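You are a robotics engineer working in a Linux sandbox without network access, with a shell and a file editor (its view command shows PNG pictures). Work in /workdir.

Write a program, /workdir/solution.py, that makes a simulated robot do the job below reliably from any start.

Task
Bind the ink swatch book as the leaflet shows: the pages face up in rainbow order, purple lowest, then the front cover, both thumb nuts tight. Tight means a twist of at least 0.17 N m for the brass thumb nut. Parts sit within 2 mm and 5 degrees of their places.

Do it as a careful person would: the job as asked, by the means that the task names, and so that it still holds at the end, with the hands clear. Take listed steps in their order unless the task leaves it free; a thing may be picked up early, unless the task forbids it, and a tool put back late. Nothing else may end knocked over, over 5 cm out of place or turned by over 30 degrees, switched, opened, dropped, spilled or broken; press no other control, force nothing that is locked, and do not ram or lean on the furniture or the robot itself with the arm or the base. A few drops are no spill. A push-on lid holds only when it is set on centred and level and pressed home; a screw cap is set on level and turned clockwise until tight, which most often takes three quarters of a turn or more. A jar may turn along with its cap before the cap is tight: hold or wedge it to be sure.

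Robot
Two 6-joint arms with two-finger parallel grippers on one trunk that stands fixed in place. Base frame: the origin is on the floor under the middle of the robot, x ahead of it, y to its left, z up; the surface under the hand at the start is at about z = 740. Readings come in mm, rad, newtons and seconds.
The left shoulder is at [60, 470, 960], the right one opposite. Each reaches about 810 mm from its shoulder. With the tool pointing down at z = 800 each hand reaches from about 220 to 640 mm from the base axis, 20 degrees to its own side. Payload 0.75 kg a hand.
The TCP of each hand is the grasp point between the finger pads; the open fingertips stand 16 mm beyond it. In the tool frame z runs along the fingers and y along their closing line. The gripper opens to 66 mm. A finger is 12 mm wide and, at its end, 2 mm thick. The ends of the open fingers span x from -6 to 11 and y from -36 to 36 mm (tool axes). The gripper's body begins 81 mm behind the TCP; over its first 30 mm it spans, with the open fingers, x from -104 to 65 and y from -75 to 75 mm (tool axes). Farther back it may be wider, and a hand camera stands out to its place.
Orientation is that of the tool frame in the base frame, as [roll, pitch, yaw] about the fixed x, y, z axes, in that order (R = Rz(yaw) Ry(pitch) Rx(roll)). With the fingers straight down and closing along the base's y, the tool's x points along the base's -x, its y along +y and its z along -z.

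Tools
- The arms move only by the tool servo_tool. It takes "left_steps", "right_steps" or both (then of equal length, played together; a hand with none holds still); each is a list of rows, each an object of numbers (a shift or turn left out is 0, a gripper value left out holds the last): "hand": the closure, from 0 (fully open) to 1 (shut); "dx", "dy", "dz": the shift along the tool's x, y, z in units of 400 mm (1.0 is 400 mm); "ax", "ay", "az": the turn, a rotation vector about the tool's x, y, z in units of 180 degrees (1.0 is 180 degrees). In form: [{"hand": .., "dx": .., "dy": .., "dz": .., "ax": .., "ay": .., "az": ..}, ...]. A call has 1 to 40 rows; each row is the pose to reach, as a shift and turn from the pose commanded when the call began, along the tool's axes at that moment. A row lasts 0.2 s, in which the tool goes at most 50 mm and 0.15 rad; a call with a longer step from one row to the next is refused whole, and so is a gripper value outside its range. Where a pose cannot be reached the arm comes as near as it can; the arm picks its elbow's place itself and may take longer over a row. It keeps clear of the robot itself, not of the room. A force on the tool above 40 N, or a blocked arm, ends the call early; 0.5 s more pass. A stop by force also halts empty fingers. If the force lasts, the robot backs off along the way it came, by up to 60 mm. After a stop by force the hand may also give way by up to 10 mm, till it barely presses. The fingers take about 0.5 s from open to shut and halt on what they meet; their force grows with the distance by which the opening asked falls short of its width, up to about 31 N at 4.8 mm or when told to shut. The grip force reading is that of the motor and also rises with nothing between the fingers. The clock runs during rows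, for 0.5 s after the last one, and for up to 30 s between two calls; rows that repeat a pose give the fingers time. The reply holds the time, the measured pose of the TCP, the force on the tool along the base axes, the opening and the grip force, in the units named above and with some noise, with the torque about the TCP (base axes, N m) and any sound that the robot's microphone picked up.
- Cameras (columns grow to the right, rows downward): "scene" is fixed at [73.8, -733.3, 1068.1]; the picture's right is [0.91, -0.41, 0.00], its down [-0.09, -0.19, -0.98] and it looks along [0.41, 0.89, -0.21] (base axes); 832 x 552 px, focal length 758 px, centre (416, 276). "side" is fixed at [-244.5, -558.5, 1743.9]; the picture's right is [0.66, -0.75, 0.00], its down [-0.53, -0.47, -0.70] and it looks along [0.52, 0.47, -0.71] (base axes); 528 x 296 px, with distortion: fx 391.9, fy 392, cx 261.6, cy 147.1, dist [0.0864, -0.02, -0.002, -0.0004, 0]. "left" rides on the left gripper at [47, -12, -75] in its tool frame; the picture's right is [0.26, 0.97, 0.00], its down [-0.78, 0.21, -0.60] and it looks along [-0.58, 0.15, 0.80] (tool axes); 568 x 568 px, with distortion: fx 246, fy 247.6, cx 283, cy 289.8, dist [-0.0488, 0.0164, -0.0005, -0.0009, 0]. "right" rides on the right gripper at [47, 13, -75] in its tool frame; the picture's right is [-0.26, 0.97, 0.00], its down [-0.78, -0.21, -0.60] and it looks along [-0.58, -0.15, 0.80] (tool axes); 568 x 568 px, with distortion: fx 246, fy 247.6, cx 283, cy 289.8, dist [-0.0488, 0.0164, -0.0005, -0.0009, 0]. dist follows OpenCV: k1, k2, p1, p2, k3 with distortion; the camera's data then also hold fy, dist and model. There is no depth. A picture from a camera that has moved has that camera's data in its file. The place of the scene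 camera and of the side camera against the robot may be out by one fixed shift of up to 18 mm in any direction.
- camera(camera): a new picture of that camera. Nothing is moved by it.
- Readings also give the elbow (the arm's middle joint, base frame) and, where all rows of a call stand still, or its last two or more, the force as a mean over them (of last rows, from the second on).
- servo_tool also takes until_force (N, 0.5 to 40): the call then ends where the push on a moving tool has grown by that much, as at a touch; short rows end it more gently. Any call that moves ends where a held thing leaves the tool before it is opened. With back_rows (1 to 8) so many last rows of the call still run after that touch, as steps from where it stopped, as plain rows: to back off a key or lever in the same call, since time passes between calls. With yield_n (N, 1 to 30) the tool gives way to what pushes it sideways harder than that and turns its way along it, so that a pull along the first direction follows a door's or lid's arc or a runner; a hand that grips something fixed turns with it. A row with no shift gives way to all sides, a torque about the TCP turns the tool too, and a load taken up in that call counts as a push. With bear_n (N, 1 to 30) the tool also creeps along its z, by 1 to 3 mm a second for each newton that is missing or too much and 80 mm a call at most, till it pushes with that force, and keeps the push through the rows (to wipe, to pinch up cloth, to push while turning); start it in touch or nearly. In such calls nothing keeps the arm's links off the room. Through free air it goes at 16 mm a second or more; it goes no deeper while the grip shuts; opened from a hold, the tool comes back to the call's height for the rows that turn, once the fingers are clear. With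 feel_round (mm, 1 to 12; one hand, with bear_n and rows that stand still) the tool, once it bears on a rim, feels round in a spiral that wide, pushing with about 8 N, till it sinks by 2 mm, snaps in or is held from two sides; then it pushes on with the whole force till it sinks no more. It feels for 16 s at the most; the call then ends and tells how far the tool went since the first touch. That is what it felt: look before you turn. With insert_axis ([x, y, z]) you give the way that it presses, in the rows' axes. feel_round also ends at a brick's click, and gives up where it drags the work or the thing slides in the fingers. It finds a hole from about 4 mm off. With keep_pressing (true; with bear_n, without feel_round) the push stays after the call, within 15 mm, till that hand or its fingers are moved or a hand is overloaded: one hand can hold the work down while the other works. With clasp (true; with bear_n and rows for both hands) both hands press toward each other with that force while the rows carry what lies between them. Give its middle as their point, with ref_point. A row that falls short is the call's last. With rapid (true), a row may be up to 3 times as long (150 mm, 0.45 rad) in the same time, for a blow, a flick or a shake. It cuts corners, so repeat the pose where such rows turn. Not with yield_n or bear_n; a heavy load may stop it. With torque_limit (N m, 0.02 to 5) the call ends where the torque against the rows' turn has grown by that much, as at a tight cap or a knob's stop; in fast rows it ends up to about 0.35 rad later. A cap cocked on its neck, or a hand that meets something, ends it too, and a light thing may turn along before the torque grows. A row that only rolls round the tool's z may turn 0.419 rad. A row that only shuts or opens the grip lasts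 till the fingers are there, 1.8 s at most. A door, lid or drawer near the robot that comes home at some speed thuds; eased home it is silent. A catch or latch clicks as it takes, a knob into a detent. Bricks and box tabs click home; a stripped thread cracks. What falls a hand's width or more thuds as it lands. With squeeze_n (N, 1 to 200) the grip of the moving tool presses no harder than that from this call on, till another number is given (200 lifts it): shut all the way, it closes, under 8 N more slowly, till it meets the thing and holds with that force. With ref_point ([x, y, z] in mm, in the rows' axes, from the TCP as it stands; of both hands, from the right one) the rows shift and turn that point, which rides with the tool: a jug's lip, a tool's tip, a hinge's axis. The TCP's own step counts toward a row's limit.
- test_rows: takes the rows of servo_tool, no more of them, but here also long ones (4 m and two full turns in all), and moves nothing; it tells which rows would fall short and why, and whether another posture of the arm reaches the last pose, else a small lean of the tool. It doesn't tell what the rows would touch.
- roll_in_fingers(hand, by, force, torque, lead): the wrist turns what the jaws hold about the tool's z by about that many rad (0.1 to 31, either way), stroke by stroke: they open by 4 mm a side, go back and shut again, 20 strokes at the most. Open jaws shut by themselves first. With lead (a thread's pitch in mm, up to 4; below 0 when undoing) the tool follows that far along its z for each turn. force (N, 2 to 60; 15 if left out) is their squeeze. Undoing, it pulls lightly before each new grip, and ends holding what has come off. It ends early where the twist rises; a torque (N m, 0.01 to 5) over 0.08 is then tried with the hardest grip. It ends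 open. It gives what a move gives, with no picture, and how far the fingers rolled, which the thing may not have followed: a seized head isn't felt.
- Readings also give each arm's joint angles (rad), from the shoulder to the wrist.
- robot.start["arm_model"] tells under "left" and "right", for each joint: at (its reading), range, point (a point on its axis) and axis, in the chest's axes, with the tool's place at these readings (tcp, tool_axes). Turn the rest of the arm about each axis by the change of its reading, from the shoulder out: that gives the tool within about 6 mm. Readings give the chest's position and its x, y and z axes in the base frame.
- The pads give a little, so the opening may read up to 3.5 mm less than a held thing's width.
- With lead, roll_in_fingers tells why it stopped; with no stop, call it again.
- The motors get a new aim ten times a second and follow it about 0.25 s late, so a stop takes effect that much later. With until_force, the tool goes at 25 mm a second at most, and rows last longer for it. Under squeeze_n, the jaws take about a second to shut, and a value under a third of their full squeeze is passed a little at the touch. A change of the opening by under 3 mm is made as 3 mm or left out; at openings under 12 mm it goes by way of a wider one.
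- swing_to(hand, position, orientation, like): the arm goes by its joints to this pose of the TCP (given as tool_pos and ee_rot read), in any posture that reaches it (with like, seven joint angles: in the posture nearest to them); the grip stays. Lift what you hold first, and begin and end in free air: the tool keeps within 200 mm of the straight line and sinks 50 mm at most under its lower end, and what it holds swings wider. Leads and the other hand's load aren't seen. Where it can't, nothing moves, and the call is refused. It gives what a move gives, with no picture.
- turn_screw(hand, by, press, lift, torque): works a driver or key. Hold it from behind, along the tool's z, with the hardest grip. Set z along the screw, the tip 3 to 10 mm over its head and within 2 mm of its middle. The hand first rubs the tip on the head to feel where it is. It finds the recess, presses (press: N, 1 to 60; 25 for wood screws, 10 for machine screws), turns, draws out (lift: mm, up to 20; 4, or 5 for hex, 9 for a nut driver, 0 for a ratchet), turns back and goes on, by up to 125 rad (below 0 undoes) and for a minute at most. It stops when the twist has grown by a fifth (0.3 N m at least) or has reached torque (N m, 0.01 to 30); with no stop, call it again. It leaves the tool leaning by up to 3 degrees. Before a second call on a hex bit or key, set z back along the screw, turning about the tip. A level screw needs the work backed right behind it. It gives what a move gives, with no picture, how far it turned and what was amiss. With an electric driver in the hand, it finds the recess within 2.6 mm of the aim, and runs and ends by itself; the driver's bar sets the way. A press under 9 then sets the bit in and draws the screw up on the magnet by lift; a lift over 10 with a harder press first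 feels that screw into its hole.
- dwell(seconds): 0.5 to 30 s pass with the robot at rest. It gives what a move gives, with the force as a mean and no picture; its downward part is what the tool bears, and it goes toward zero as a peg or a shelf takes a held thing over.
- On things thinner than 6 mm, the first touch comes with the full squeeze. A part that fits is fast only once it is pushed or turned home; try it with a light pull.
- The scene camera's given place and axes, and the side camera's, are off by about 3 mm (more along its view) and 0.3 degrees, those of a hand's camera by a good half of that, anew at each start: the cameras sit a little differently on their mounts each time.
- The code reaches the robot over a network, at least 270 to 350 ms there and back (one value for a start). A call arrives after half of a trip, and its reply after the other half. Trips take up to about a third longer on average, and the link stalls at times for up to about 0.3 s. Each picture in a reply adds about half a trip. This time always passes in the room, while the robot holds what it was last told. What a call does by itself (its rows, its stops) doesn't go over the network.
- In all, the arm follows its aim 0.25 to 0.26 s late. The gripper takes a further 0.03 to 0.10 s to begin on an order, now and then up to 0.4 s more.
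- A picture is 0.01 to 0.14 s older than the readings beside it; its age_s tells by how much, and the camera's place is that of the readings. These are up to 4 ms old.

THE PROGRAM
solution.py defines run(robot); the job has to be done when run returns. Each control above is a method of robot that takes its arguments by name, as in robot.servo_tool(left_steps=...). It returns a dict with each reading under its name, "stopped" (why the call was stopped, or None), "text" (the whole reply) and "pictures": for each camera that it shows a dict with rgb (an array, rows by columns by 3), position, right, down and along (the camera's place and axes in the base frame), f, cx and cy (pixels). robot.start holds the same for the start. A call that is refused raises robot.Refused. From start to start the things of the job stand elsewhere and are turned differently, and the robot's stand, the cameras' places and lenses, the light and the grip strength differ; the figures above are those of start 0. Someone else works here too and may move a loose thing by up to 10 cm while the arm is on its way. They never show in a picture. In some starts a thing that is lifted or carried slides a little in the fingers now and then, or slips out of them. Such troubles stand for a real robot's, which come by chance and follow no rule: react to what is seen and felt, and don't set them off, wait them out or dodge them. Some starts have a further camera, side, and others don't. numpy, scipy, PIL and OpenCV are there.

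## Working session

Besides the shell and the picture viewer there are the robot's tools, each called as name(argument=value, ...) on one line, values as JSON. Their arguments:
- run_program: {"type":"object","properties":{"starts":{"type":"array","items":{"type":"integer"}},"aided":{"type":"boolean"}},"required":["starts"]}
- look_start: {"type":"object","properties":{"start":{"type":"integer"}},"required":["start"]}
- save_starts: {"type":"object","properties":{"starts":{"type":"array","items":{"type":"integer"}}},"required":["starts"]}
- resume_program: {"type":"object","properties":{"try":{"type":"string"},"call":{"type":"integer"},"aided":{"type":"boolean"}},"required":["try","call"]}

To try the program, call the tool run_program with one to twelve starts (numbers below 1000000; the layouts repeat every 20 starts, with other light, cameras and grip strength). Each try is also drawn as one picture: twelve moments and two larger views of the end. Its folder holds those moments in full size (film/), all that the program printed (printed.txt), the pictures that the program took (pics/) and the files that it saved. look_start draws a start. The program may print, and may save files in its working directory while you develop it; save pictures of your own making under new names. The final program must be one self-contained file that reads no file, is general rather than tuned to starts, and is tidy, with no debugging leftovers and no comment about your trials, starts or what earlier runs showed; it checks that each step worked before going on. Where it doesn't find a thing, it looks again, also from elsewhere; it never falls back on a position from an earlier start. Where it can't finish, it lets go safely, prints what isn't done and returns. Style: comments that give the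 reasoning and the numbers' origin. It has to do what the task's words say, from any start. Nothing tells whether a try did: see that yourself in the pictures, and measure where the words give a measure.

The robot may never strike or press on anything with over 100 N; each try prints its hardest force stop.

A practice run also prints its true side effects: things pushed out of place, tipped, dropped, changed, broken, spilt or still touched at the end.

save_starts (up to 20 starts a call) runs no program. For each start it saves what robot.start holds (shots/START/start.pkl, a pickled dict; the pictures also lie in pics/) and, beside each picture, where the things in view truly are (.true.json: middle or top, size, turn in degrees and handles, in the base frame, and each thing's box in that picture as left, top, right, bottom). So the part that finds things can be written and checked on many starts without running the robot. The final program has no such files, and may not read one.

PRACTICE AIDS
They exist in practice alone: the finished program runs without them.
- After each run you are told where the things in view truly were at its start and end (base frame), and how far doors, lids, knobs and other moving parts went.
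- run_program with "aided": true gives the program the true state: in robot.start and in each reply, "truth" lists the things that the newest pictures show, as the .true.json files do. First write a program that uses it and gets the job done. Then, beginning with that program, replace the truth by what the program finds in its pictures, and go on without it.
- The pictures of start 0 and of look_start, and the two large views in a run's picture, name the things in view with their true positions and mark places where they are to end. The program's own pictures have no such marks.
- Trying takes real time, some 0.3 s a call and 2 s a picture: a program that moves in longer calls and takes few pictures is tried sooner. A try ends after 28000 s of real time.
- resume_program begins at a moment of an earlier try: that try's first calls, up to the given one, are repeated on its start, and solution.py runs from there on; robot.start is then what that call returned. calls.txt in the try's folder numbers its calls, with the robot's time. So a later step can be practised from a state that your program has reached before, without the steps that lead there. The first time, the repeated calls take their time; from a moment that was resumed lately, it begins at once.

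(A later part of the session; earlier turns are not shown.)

```bash
cd /workdir && cat tmp/aims.py; grep -v "picture\|CHECK\|saw" runs/011_start7/dbg.txt | cut -c1-200 | sed -n 1,110p
```

```text
exec(open('/workdir/tmp/off.py').read())
def replay(run):
    class Rb: start=pickle.load(open(f'/workdir/shots/{int(run.split("start")[1])%20}/start.pkl','rb'))
    sts=sorted(glob.glob(f'/workdir/runs/{run}/state*.pkl'),key=lambda f:int(f.split('state')[1][:-4]))
    if sts:
        n0=int(sts[0].split('state')[1][:-4]); arms={s:arm_of(run,n0,i)[0] for i,s in enumerate(('left','right'))}
    else: n0=0; arms={s:Arm(Rb,s) for s in ('left','right')}
    T={s:a.chain(a.aim)[0] for s,a in arms.items()}; aim={s:a.aim for s,a in arms.items()}
    for n,name,k,r in pickle.load(open(f'/workdir/runs/{run}/log.pkl','rb')):
        if n<=n0 or name!='servo_tool': continue
        s=[x for x in k if x.endswith('_steps')][0][:-6]; a=arms[s]; a.take(r); row=k[s+'_steps'][-1]
        if r['stopped']: aim[s]=a.q; T[s]=a.chain(a.q)[0]
        else:
            T[s]=T[s]@pose(np.array([row['dx'],row['dy'],row['dz']])*400,rot(np.array([row['ax'],row['ay'],row['az']])*np.pi)); aim[s]=a.solve(T[s],a.q)
        yield n,k,r,a,aim[s]
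if __name__=='__main__':
    lo,hi=int(sys.argv[2]),int(sys.argv[3])
    for n,k,r,a,aim in replay(sys.argv[1]):
        if lo<=n<=hi: print(n,len(k[a.side+'_steps']),'q',a.q,'aim-q',((aim-a.q)*1e3).round(1),'pos',a.read[:3,3],'d %.0f'%norm(apply(a.read,WRIST)-a.points[1]),'F',r[a.side+'_ft_force'])
        if n>hi: break
[   6.9] BIND purple [517.42 -99.77 766.59] yaw 2.2 tilt [0. 0.] book [517.84  84.41 763.57] yaw 0.6 tilt [0. 0.]
[   6.9]   plan right [-1. -4.  9.  0.] relay [512.9  -88.66 766.59] yaw 22.2 tilt [0. 0.]
[  18.4]   approach right [ 517.54 -102.97  801.16] x 1 miss [ 1.07  3.16  9.21  0.81 -0.53 -0.07] lag [-1.32 14.35  2.06 -6.19 -0.4  -0.87] #7 F [1.1, 0.2, 1.3] M [-0.11, 0.08, -0.01] w 66.0 g 0.1
[  23.0]   approach right [ 519.2  -106.31  779.96] x 1 miss [ 0.11 -0.15 -0.59 -0.03  0.16  0.2 ] lag [-0.89 12.48  4.8  -6.91 -2.85  1.21] #10 F [0.1, 0.0, 0.8] M [-0.04, 0.11, 0.02] w 66.0 g 0.1
[  24.4]   lower 3.4 went [ 0.31 -0.1  -3.4  -0.   -0.   -0.01] #11 F [0.9, 0.7, 1.1] M [-0.02, 0.05, 0.02] w 66.0 g 0.0
[  26.8]   shut went [-0.92 -1.29 -3.09 -0.42  0.31  0.11] #12 F [-0.8, -0.1, 3.7] M [0.0, 0.11, -0.02] w 47.4 g 10.2
[  30.1]   held [ 518.39 -107.19  806.87] yaw 0.4 tilt [-0.94  0.57] slip [ 0.16  1.66  3.14  0.76 -0.34 -0.25]
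[  36.6]   approach right [514.61 -93.07 797.08] x 1 miss [-1.5  -1.17 -2.62 -0.27  0.34  0.08] lag [-0.87 11.24 -1.52 -6.75 -3.12  2.49] #17 F [-3.3, -1.4, -0.5] M [-0.01, 0.08, 0.01] w 47.4 g 9.7
[  50.6]   approach right [514.61 -93.07 781.08] x 4 miss [ 0.45 -0.19  0.07  0.04  0.06 -0.41] lag [-2.16  8.33 11.96 -2.64 -6.29 -4.45] #21 F [0.1, 0.9, 1.1] M [-0.02, 0.08, -0.01] w 47.4 g 9.7
[  52.0]   lower 4.1 went [ 0.01 -0.01 -3.82 -0.06 -0.15 -0.03] #22 F [1.0, 1.5, 0.7] M [-0.03, 0.08, -0.01] w 47.4 g 9.6
[  53.2]   open went [-0.4  -0.49 -2.09 -0.04  0.1   0.3 ] #23 F [-1.6, -1.0, 0.5] M [0.04, -0.03, -0.02] w 66.0 g 0.0
[  56.4] BIND purple [513.44 -88.61 760.89] yaw 21.8 tilt [0. 0.] book [517.1   85.17 765.8 ] yaw 0.5 tilt [0. 0.]
[  56.4]   plan left [ 1. 32. 33.  0.] relay False
[  80.3]   approach left [499.99 -53.41 795.85] x 1 miss [-1.22 -0.88  1.55  0.6   0.13 -0.04] lag [ -4.07  -3.6   16.61  15.65 -19.9  -15.71] #35 F [-4.8, 4.7, 0.9] M [0.11, 0.04, -0.05] w 66.0 g 0.1
[  84.8]   approach left [500.41 -53.63 776.7 ] x 1 miss [ 0.54  0.61  0.22 -0.04  0.06 -0.06] lag [ -3.1   -3.46  16.65  13.94 -20.67 -13.54] #38 F [-5.6, 4.9, 2.3] M [0.06, 0.05, -0.05] w 66.0 g 0.1
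[  86.2]   lower 4.2 went [ 0.28  0.01 -3.19 -0.05 -0.02 -0.  ] #39 F [-4.4, 5.1, 1.5] M [0.06, 0.01, -0.04] w 66.0 g 0.1
[  88.7]   shut went [ 1.19 -0.72 -0.23 -0.48 -0.03 -0.1 ] #40 F [-5.3, 5.4, 0.6] M [-0.05, -0.03, 0.0] w 47.6 g 9.9
[  92.0]   held [513.96 -86.41 795.69] yaw 21.1 tilt [-0.02  2.04] slip [ 0.2   0.09 -0.06  0.04  0.8  -0.12]
[ 100.0]   approach left [517.58 123.65 827.4 ] x 1 miss [ 1.73 -1.94  5.   -1.08 -0.94  0.25] lag [-2.4   7.47  6.24 -8.42 -3.56  6.11] #45 F [0.7, -1.2, 0.9] M [0.0, 0.08, -0.08] w 47.6 g 10.6
[ 101.2]   held [522.07  81.79 822.54] yaw -0.1 tilt [-1.44 -0.66] slip [-0.01 -0.   -0.14 -0.06  0.16 -0.03]
[ 115.8]   approach left [518.04 123.64 819.38] x 4 miss [-0.02  0.3   0.87  0.19  0.31 -0.16] lag [-2.31  9.38  5.67 -5.96 -4.8   2.97] #51 F [0.0, 0.2, 1.4] M [0.01, 0.05, -0.07] w 47.6 g 9.7
[ 117.6]   lower 10.3 went [ 0.5  -0.43 -9.89 -0.02 -0.09  0.06] #52 F [0.1, 0.4, 1.0] M [0.05, 0.06, -0.04] w 47.6 g 9.5
[ 118.9]   held [518.89  85.99 795.88] yaw 0.2 tilt [0.25 0.21] slip [ 0.03  0.06 -0.03  0.08 -0.1   0.05]
[ 122.3]   lower 24.4 went [ -0.3   -0.07 -24.74  -0.06   0.1   -0.08] #55 F [-0.5, 0.2, 1.7] M [0.07, 0.15, -0.06] w 47.6 g 9.6
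[ 123.4]   open went [ 1.3   0.27 -0.41 -0.   -0.29  0.3 ] #56 F [0.8, -0.1, 0.1] M [-0.03, 0.07, -0.04] w 65.6 g 0.0
[ 126.7] BIND purple [519.03  86.02 769.68] yaw 0.0 tilt [0. 0.] book [519.11  85.77 767.21] yaw 0.1 tilt [0. 0.]
[ 126.7] BIND blue [607.91 274.13 764.17] yaw 0.1 tilt [0. 0.] book [519.11  85.77 767.21] yaw 0.1 tilt [0. 0.]
[ 126.7]   plan left [1. 4. 9. 0.] relay False
[ 132.4]   approach left [607.9  277.32 798.74] x 1 miss [ 0.23 -2.32 -0.47 -0.42 -0.13  0.15] lag [ -3.89   8.63   4.71 -12.96   1.49   1.69] #61 F [1.9, -0.4, 1.1] M [0.02, 0.09, 0.03] w 65.6 g 0.0
[ 152.2]   approach left [606.86 279.22 782.42] x 5 miss [ 0.38 -1.42  0.03  0.1  -0.36 -0.02] lag [ -1.91   4.69  12.86 -11.84  -6.15  -1.06] #68 F [2.1, -0.3, 1.2] M [0.01, 0.08, -0.03] w 65.6 g 0.1
[ 153.7]   lower 4.0 went [-0.57  0.31 -4.6  -0.    0.12 -0.14] #69 F [0.0, -0.6, 1.5] M [0.0, 0.08, -0.01] w 65.6 g 0.1
[ 156.1]   shut went [-0.78  0.21 -3.    0.12  0.17  0.09] #70 F [-4.4, 1.4, 2.5] M [-0.05, -0.09, 0.03] w 47.4 g 9.9
[ 159.4]   held [604.34 278.6  806.36] yaw 0.3 tilt [0.13 2.38] slip [ 0.25  1.01  3.18 -0.72  1.41  0.04]
[ 166.5]   approach left [518.28  87.71 827.76] x 1 miss [ 0.97  1.67 -0.12  0.24 -0.37  0.06] lag [-1.13  9.13  4.05 -4.44  0.98 -1.98] #75 F [-0.1, -0.9, 0.5] M [0.02, -0.04, 0.0] w 47.4 g 9.9
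[ 167.7]   held [519.73  87.8  816.85] yaw 0.1 tilt [ 0.52 -0.69] slip [ 0.   -0.01 -0.1   0.17 -0.44  0.02]
[ 187.4] RECOVER <run_path>.Trouble: the left arm stays 2.6 mm off its aim
[ 193.8]   approach left [606.45 278.12 796.35] x 1 miss [-1.09 -1.52 -1.7  -0.47  0.08 -0.1 ] lag [ -2.53   1.74   8.11 -10.93  -4.04  -3.33] #84 F [-0.7, -0.3, 0.6] M [0.01, 0.09, -0.03] w 47.4 g 10
[ 196.4]   approach left [606.45 278.12 780.35] x 1 miss [ 0.58 -0.37  0.61 -0.13 -0.03 -0.31] lag [ -2.28   0.8   10.94 -12.13  -5.82  -0.18] #85 F [-0.5, -0.3, 0.6] M [0.02, 0.05, 0.02] w 47.4 g 10.
[ 197.8]   lower 4.6 went [ 0.22  0.11 -4.01 -0.   -0.11  0.02] #86 F [1.0, 0.4, 1.1] M [0.06, 0.07, 0.0] w 47.4 g 9.7
[ 199.0]   open went [-0.2  0.2 -0.6 -0.   0.  -0. ] #87 F [2.0, 0.0, 0.4] M [-0.01, 0.08, -0.02] w 66.0 g 0.1
[ 200.0]   open went [-0.2   0.11 -0.39  0.06  0.11 -0.02] #88 F [1.0, -0.3, 0.3] M [0.01, 0.08, -0.05] w 66.0 g 0.0
[ 200.0] BIND blue False book [518.93  85.66 768.07] yaw 0.2 tilt [0. 0.]
[ 205.8]   plan left [1. 4. 9. 0.] relay False
[ 222.5]   approach left [607.41 279.14 799.61] x 1 miss [ 1.64 -1.04  2.21  0.08 -0.33  0.12] lag [-4.26 -0.07 20.46 -8.68 -8.58 -5.66] #99 F [1.6, -1.8, 1.4] M [0.01, 0.07, 0.02] w 66.0 g 0.1
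[ 227.1]   approach left [607.36 278.84 782.69] x 1 miss [-0.6  -0.29 -1.25 -0.29 -0.11  0.03] lag [ -3.92   1.64  14.59 -11.34  -2.98  -3.87] #102 F [1.7, -1.2, 0.9] M [0.04, 0.07, -0.05] w 66.0 g 0.
[ 228.2]   lower 2.8 went [ 0.31  0.4  -2.1  -0.    0.   -0.  ] #103 F [1.2, -1.2, 1.5] M [0.01, 0.08, 0.01] w 66.0 g 0.1
[ 230.8]   shut went [-2.26  1.03 -5.66  0.23  0.74 -0.18] #104 F [-1.0, -0.5, 0.8] M [-0.05, 0.05, -0.02] w 47.4 g 9.2
[ 234.1]   held [602.45 280.04 809.18] yaw -0.2 tilt [0.95 2.29] slip [ 0.23 -0.89  4.81 -0.05  0.52 -0.07]
[ 241.2]   approach left [518.4   90.04 826.5 ] x 1 miss [ 1.08  3.71 -0.64  0.9   0.21 -0.18] lag [ -1.11  -5.06  27.04  -0.47 -21.49  -2.26] #109 F [-2.3, 1.0, 0.7] M [0.08, 0.06, 0.0] w 47.4 g 9.5
[ 242.4]   held [519.9   89.81 817.75] yaw -0.0 tilt [ 1.04 -0.08] slip [ 0.    0.   -0.04  0.14 -0.29  0.03]
[ 262.2]   approach left [518.48  90.06 816.  ] x 5 miss [ 1.09 -0.5   0.55  0.12  0.04 -0.01] lag [ -1.18  -0.28  23.05  -4.26 -11.86  -3.67] #116 F [1.5, -1.9, 1.6] M [0.01, 0.08, 0.0] w 47.4 g 10.1
[ 263.9]   lower 10.1 went [  0.36   0.43 -10.39   0.05   0.    -0.01] #117 F [-0.1, 0.1, 1.4] M [0.05, 0.08, -0.02] w 47.4 g 10.1
[ 265.2]   held [520.08  86.18 797.83] yaw 0.1 tilt [0.22 0.15] slip [ 0.01  0.02 -0.02  0.05  0.11  0.  ]
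[ 268.1]   lower 16.2 went [ -0.    -0.26 -15.01  -0.01  -0.11  -0.05] #120 F [1.3, -1.1, 1.5] M [0.07, 0.09, 0.0] w 47.4 g 10.2
[ 269.3]   open went [-0.59  0.41 -2.09  0.11  0.11  0.1 ] #121 F [-0.7, 0.2, 0.6] M [0.01, -0.03, -0.01] w 66.0 g 0.1
[ 272.6] BIND blue [520.01  86.23 774.89] yaw 0.2 tilt [0. 0.] book [518.92  85.91 769.15] yaw 0.1 tilt [0. 0.]
[ 272.6] BIND green [ 431.43 -104.4   764.55] yaw 0.3 tilt [0. 0.] book [518.92  85.91 769.15] yaw 0.1 tilt [0. 0.]
[ 272.6]   plan left [ 1. 28. 27.  0.] relay False
[ 281.0]   approach left [431.26 -72.12 799.98] x 1 miss [ 1.48  1.58 -0.91  0.46 -0.42 -0.06] lag [ -0.68  -0.94  23.7    7.65 -12.93  -5.45] #126 F [0.5, 0.2, 0.2] M [0.07, 0.06, -0.02] w 66.0 g 0.0
[ 296.8]   approach left [431.22 -72.14 782.13] x 4 miss [-0.31  0.66 -0.1   0.08 -0.14  0.32] lag [ -1.98   1.56   7.79   8.14 -11.9   -8.98] #132 F [-3.9, 4.8, 0.6] M [0.06, 0.07, -0.01] w 66.0 g 0.
[ 298.2]   lower 3.9 went [ 0.12  0.12 -3.98  0.11  0.16 -0.14] #133 F [-4.6, 5.1, 1.6] M [0.07, 0.06, -0.05] w 66.0 g 0.0
[ 300.6]   shut went [ 1.78 -1.43  0.68 -0.52 -0.3  -0.25] #134 F [-3.9, 4.2, 1.7] M [-0.02, -0.06, 0.04] w 47.4 g 9.8
[ 303.8]   held [ 435.2  -105.02  806.77] yaw -0.2 tilt [0.06 0.59] slip [ 0.15  0.54 -0.83  0.11  1.05 -0.29]
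[ 312.0]   approach left [518.27 117.69 833.44] x 1 miss [ 1.44 -1.93  4.76 -0.68 -0.48  0.24] lag [-2.08  8.78  7.22 -0.67 -5.48 -6.66] #139 F [-1.1, 0.2, 0.8] M [0.05, 0.07, -0.04] w 47.4 g 9.8
[ 313.2]   held [520.53  84.06 824.11] yaw 0.6 tilt [-0.58 -1.26] slip [-0.02  0.13  0.01  0.15 -0.76  0.03]
[ 327.8]   approach left [518.49 117.63 823.  ] x 4 miss [-0.12 -0.09 -0.71 -0.08  0.12 -0.1 ] lag [-1.29  7.25  9.12 -4.3  -6.5  -1.42] #145 F [-0.5, 0.6, 1.1] M [0.06, 0.08, -0.04] w 47.4 g 10.0
[ 329.4]   lower 8.9 went [ 0.55 -0.32 -8.28 -0.07 -0.1  -0.07] #146 F [0.8, 0.0, 1.1] M [0.05, 0.03, -0.05] w 47.4 g 9.9
[ 330.7]   held [519.03  85.72 799.38] yaw 0.1 tilt [-0.18  0.78] slip [ 0.01 -0.09 -0.08 -0.08  0.75 -0.04]
[ 333.6]   lower 19.1 went [ -0.09   0.27 -19.35   0.08   0.21  -0.  ] #149 F [0.0, 0.1, 1.2] M [0.05, 0.04, -0.07] w 47.4 g 9.1
[ 334.8]   open went [-0.09  0.71 -0.9   0.23 -0.1  -0.06] #150 F [-1.0, 0.3, 0.6] M [-0.04, 0.04, -0.02] w 66.0 g 0.1
[ 338.1] BIND green [518.69  86.96 778.22] yaw 0.1 tilt [0. 0.] book [518.9   85.96 769.43] yaw 0.2 tilt [0. 0.]
[ 338.1] BIND yellow False book [518.9   85.96 769.43] yaw 0.2 tilt [0. 0.]
[ 347.4]   plan left [  1. -12.  12.   0.] relay False
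[ 354.0]   approach left [430.88 263.54 799.8 ] x 1 miss [-0.68 -0.67  0.9  -0.19 -0.06 -0.21] lag [-1.68  8.91  7.8  -6.48 -6.27  1.68] #161 F [-0.1, -0.1, 0.8] M [-0.03, 0.08, -0.03] w 66.0 g 0.1
[ 362.3]   approach left [431.27 263.38 781.96] x 2 miss [-0.7  -0.26 -0.2   0.07  0.11 -0.03] lag [-2.65 10.06  7.48 -8.42 -7.94  3.64] #165 F [-0.4, 0.2, 0.9] M [0.03, 0.06, -0.02] w 66.0 g 0.0
[ 363.7]   lower 3.8 went [ 0.72 -0.24 -3.52 -0.24 -0.28  0.06] #166 F [-0.4, 0.0, 1.2] M [0.03, 0.08, -0.05] w 66.0 g 0.0
[ 366.1]   shut went [-0.09 -0.11 -1.6  -0.06  0.06  0.1 ] #167 F [0.2, -1.0, 1.6] M [0.07, -0.01, -0.01] w 47.4 g 10.5
[ 369.3]   held [431.52 275.63 810.3 ] yaw 0.4 tilt [0.03 0.51] slip [ 0.26  0.58  1.5   0.07  0.31 -0.01]
[ 376.6]   approach left [518.83  73.26 830.2 ] x 1 miss [ 1.06  1.41 -4.44  0.51 -0.13  0.61] lag [-3.02  3.57  6.39  1.67 -2.04 -8.39] #172 F [1.6, -1.6, 1.6] M [0.07, 0.04, 0.0] w 47.4 g 9.4
[ 377.9]   held [520.06  87.56 814.18] yaw 0.7 tilt [0.75 0.09] slip [ 0.01  0.07 -0.04  0.14  0.17  0.  ]
[ 382.5]   approach left [518.87  73.19 819.87] x 1 miss [ 0.22  0.34  0.24 -0.01  0.21 -0.18] lag [-2.19  1.84 10.17  0.28 -5.93 -6.29] #175 F [-4.9, 3.6, -0.7] M [0.02, -0.03, -0.01] w 47.4 g 9.7
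[ 385.7]   lower 9.7 went [ 1.56 -1.2  -8.82 -0.29 -0.28  0.17] #177 F [0.0, -0.9, 1.6] M [0.05, 0.08, 0.02] w 47.4 g 9.7
[ 386.9]   held [520.63  84.81 799.04] yaw 0.1 tilt [-0.28  0.07] slip [-0.02 -0.01  0.03  0.03  0.04 -0.02]
[ 389.7]   lower 13.3 went [ -0.2    0.1  -12.71  -0.01  -0.1   -0.1 ] #180 F [-0.2, -0.3, 0.6] M [0.11, 0.07, 0.01] w 47.4 g 9.2
[ 390.9]   open went [ 0.02  0.81 -1.69  0.23 -0.11  0.03] #181 F [2.2, -0.4, 1.0] M [-0.03, 0.07, -0.01] w 66.0 g 0.1
[ 394.2] BIND yellow [519.99  85.11 781.23] yaw 0.1 tilt [0. 0.] book [519.33  85.69 769.3 ] yaw 0.2 tilt [0. 0.]
[ 394.2] BIND orange [605.9  -99.42 769.78] yaw 0.3 tilt [0. 0.] book [519.33  85.69 769.3 ] yaw 0.2 tilt [0. 0.]
[ 394.2]   plan right [ -1. -24.  27.  -5.] relay [ 431.66 -104.71  765.62] yaw 20.1 tilt [0. 0.]
[ 410.3]   approach right [ 604.66 -127.71  803.76] x 1 miss [-0.38 -0.09 -0.59  0.13 -0.21  0.22] lag [-1.98 10.5   6.14 -4.66 -1.88  0.47] #187 F [1.7, 0.9, 0.5] M [-0.07, 0.06, 0.04] w 66.0 g 0.2
[ 430.0]   approach right [ 605.01 -130.29  786.6 ] x 5 miss [-0.06 -0.47 -1.99  0.07  0.09  0.08] lag [ -1.9    5.7    7.57  -2.87 -10.84  -6.68] #194 F [-4.2, -2.2, 1.2] M [-0.05, 0.07, -0.01] w 66.
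[ 431.2]   lower 2.0 went [-0.38  0.02 -1.69 -0.01  0.1   0.16] #195 F [-4.7, -0.9, 1.1] M [-0.05, 0.05, 0.04] w 66.0 g 0.0
[ 433.6]   shut went [ 1.42  0.8  -0.9   0.21 -0.34 -0.01] #196 F [-2.2, -0.9, 1.1] M [0.03, -0.01, 0.02] w 47.3 g 10.3
[ 436.9]   held [ 607.07 -102.96  810.43] yaw 0.7 tilt [-0.48  0.79] slip [-0.25  0.79  0.94  0.    0.29  0.26]
[ 443.6]   approach right [ 440.42 -132.46  797.65] x 1 miss [-2.51 -2.76  0.02 -0.12  0.02  0.28] lag [ 0.02 13.73 -7.4  -3.7  -8.92  2.62] #201 F [-3.4, -1.6, 0.6] M [-0.03, 0.07, 0.02] w 47.3 g 9.4
[ 461.5] RECOVER <run_path>.Trouble: the right arm stays 5.2 mm off its aim
[ 467.7]   approach right [ 605.07 -131.07  802.66] x 1 miss [ 4.89  1.17 -3.44  0.37 -1.01 -0.53] lag [-0.86 11.44  3.18 -4.71  1.02 -2.32] #208 F [1.6, 0.7, 1.2] M [-0.04, 0.05, 0.03] w 47.3 g 9.9
[ 474.1]   approach right [ 605.07 -131.07  786.66] x 2 miss [-0.03  0.3  -0.21 -0.13  0.01  0.04] lag [ -1.55   4.12   1.53  -3.47 -11.28  -3.43] #210 F [-7.3, -3.2, 0.9] M [-0.02, 0.04, 0.02] w 47.3
[ 476.6]   lower 3.8 went [ 1.77  0.62 -3.2   0.28 -0.43 -0.12] #212 F [-4.0, -1.5, 1.2] M [-0.05, 0.07, 0.04] w 47.3 g 9.5
[ 477.8]   open went [-0.19 -0.09 -1.5  -0.13  0.09  0.05] #213 F [-7.6, -2.7, 0.5] M [0.08, -0.03, -0.06] w 66.0 g 0.0
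[ 478.8]   open went [ 0.1 -0.   0.1 -0.  -0.   0. ] #214 F [-6.3, -3.4, 0.6] M [0.07, -0.05, -0.02] w 66.0 g 0.1
[ 478.8] BIND orange False book [518.58  85.83 771.05] yaw 0.1 tilt [0. 0.]
[ 484.5]   plan right [ -1. -24.  27.  -5.] relay [ 430.44 -104.27  767.52] yaw 20.0 tilt [0. 0.]
[ 496.9]   approach right [ 606.57 -131.65  805.09] x 1 miss [ 3.92  1.43  6.13  0.48 -0.97  0.05] lag [-0.74  5.48 16.08 -4.92 -9.24 -0.19] #219 F [1.9, 1.1, 1.7] M [-0.06, 0.07, 0.05] w 66.0 g 0.1
[ 509.0]   approach right [ 606.42 -130.9   786.13] x 3 miss [-0.51 -0.56 -1.25  0.03  0.01  0.2 ] lag [-3.06  6.87  8.3  -0.64 -6.9  -6.24] #224 F [-1.9, -0.6, 0.7] M [-0.07, 0.04, 0.03] w 66.0 g 0.0
[ 510.2]   lower 2.8 went [-0.17 -0.28 -2.9  -0.12  0.09  0.05] #225 F [-3.0, -0.6, 1.3] M [-0.05, 0.07, 0.05] w 66.0 g 0.0
[ 512.8]   shut went [ 0.67 -0.57 -4.07  0.21  0.18 -0.16] #226 F [-1.1, -1.3, 0.9] M [0.03, -0.12, -0.01] w 47.3 g 10.4
[ 516.0]   held [ 607.57 -104.25  813.98] yaw -0.2 tilt [-0.33  1.39] slip [-0.32  1.71  4.25 -0.13  0.52 -0.24]
[ 522.9]   approach right [ 439.79 -132.8   796.16] x 1 miss [-2.72 -2.29 -0.13 -0.21  0.26  0.09] lag [-2.11 13.21 -3.72  0.39 -8.01 -4.63] #231 F [-2.5, -0.7, 1.3] M [-0.04, 0.08, 0.04] w 47.3 g 9.7
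[ 540.8] RECOVER <run_path>.Trouble: the right arm stays 3.2 mm off its aim
[ 546.9]   approach right [ 606.81 -132.62  798.8 ] x 1 miss [ 4.59  0.84  1.24  0.23 -0.78 -0.22] lag [-1.31  3.24 16.76 -0.91 -8.72 -2.71] #238 F [0.2, 1.0, 1.0] M [-0.04, 0.06, 0.05] w 47.3 g 10.3
```

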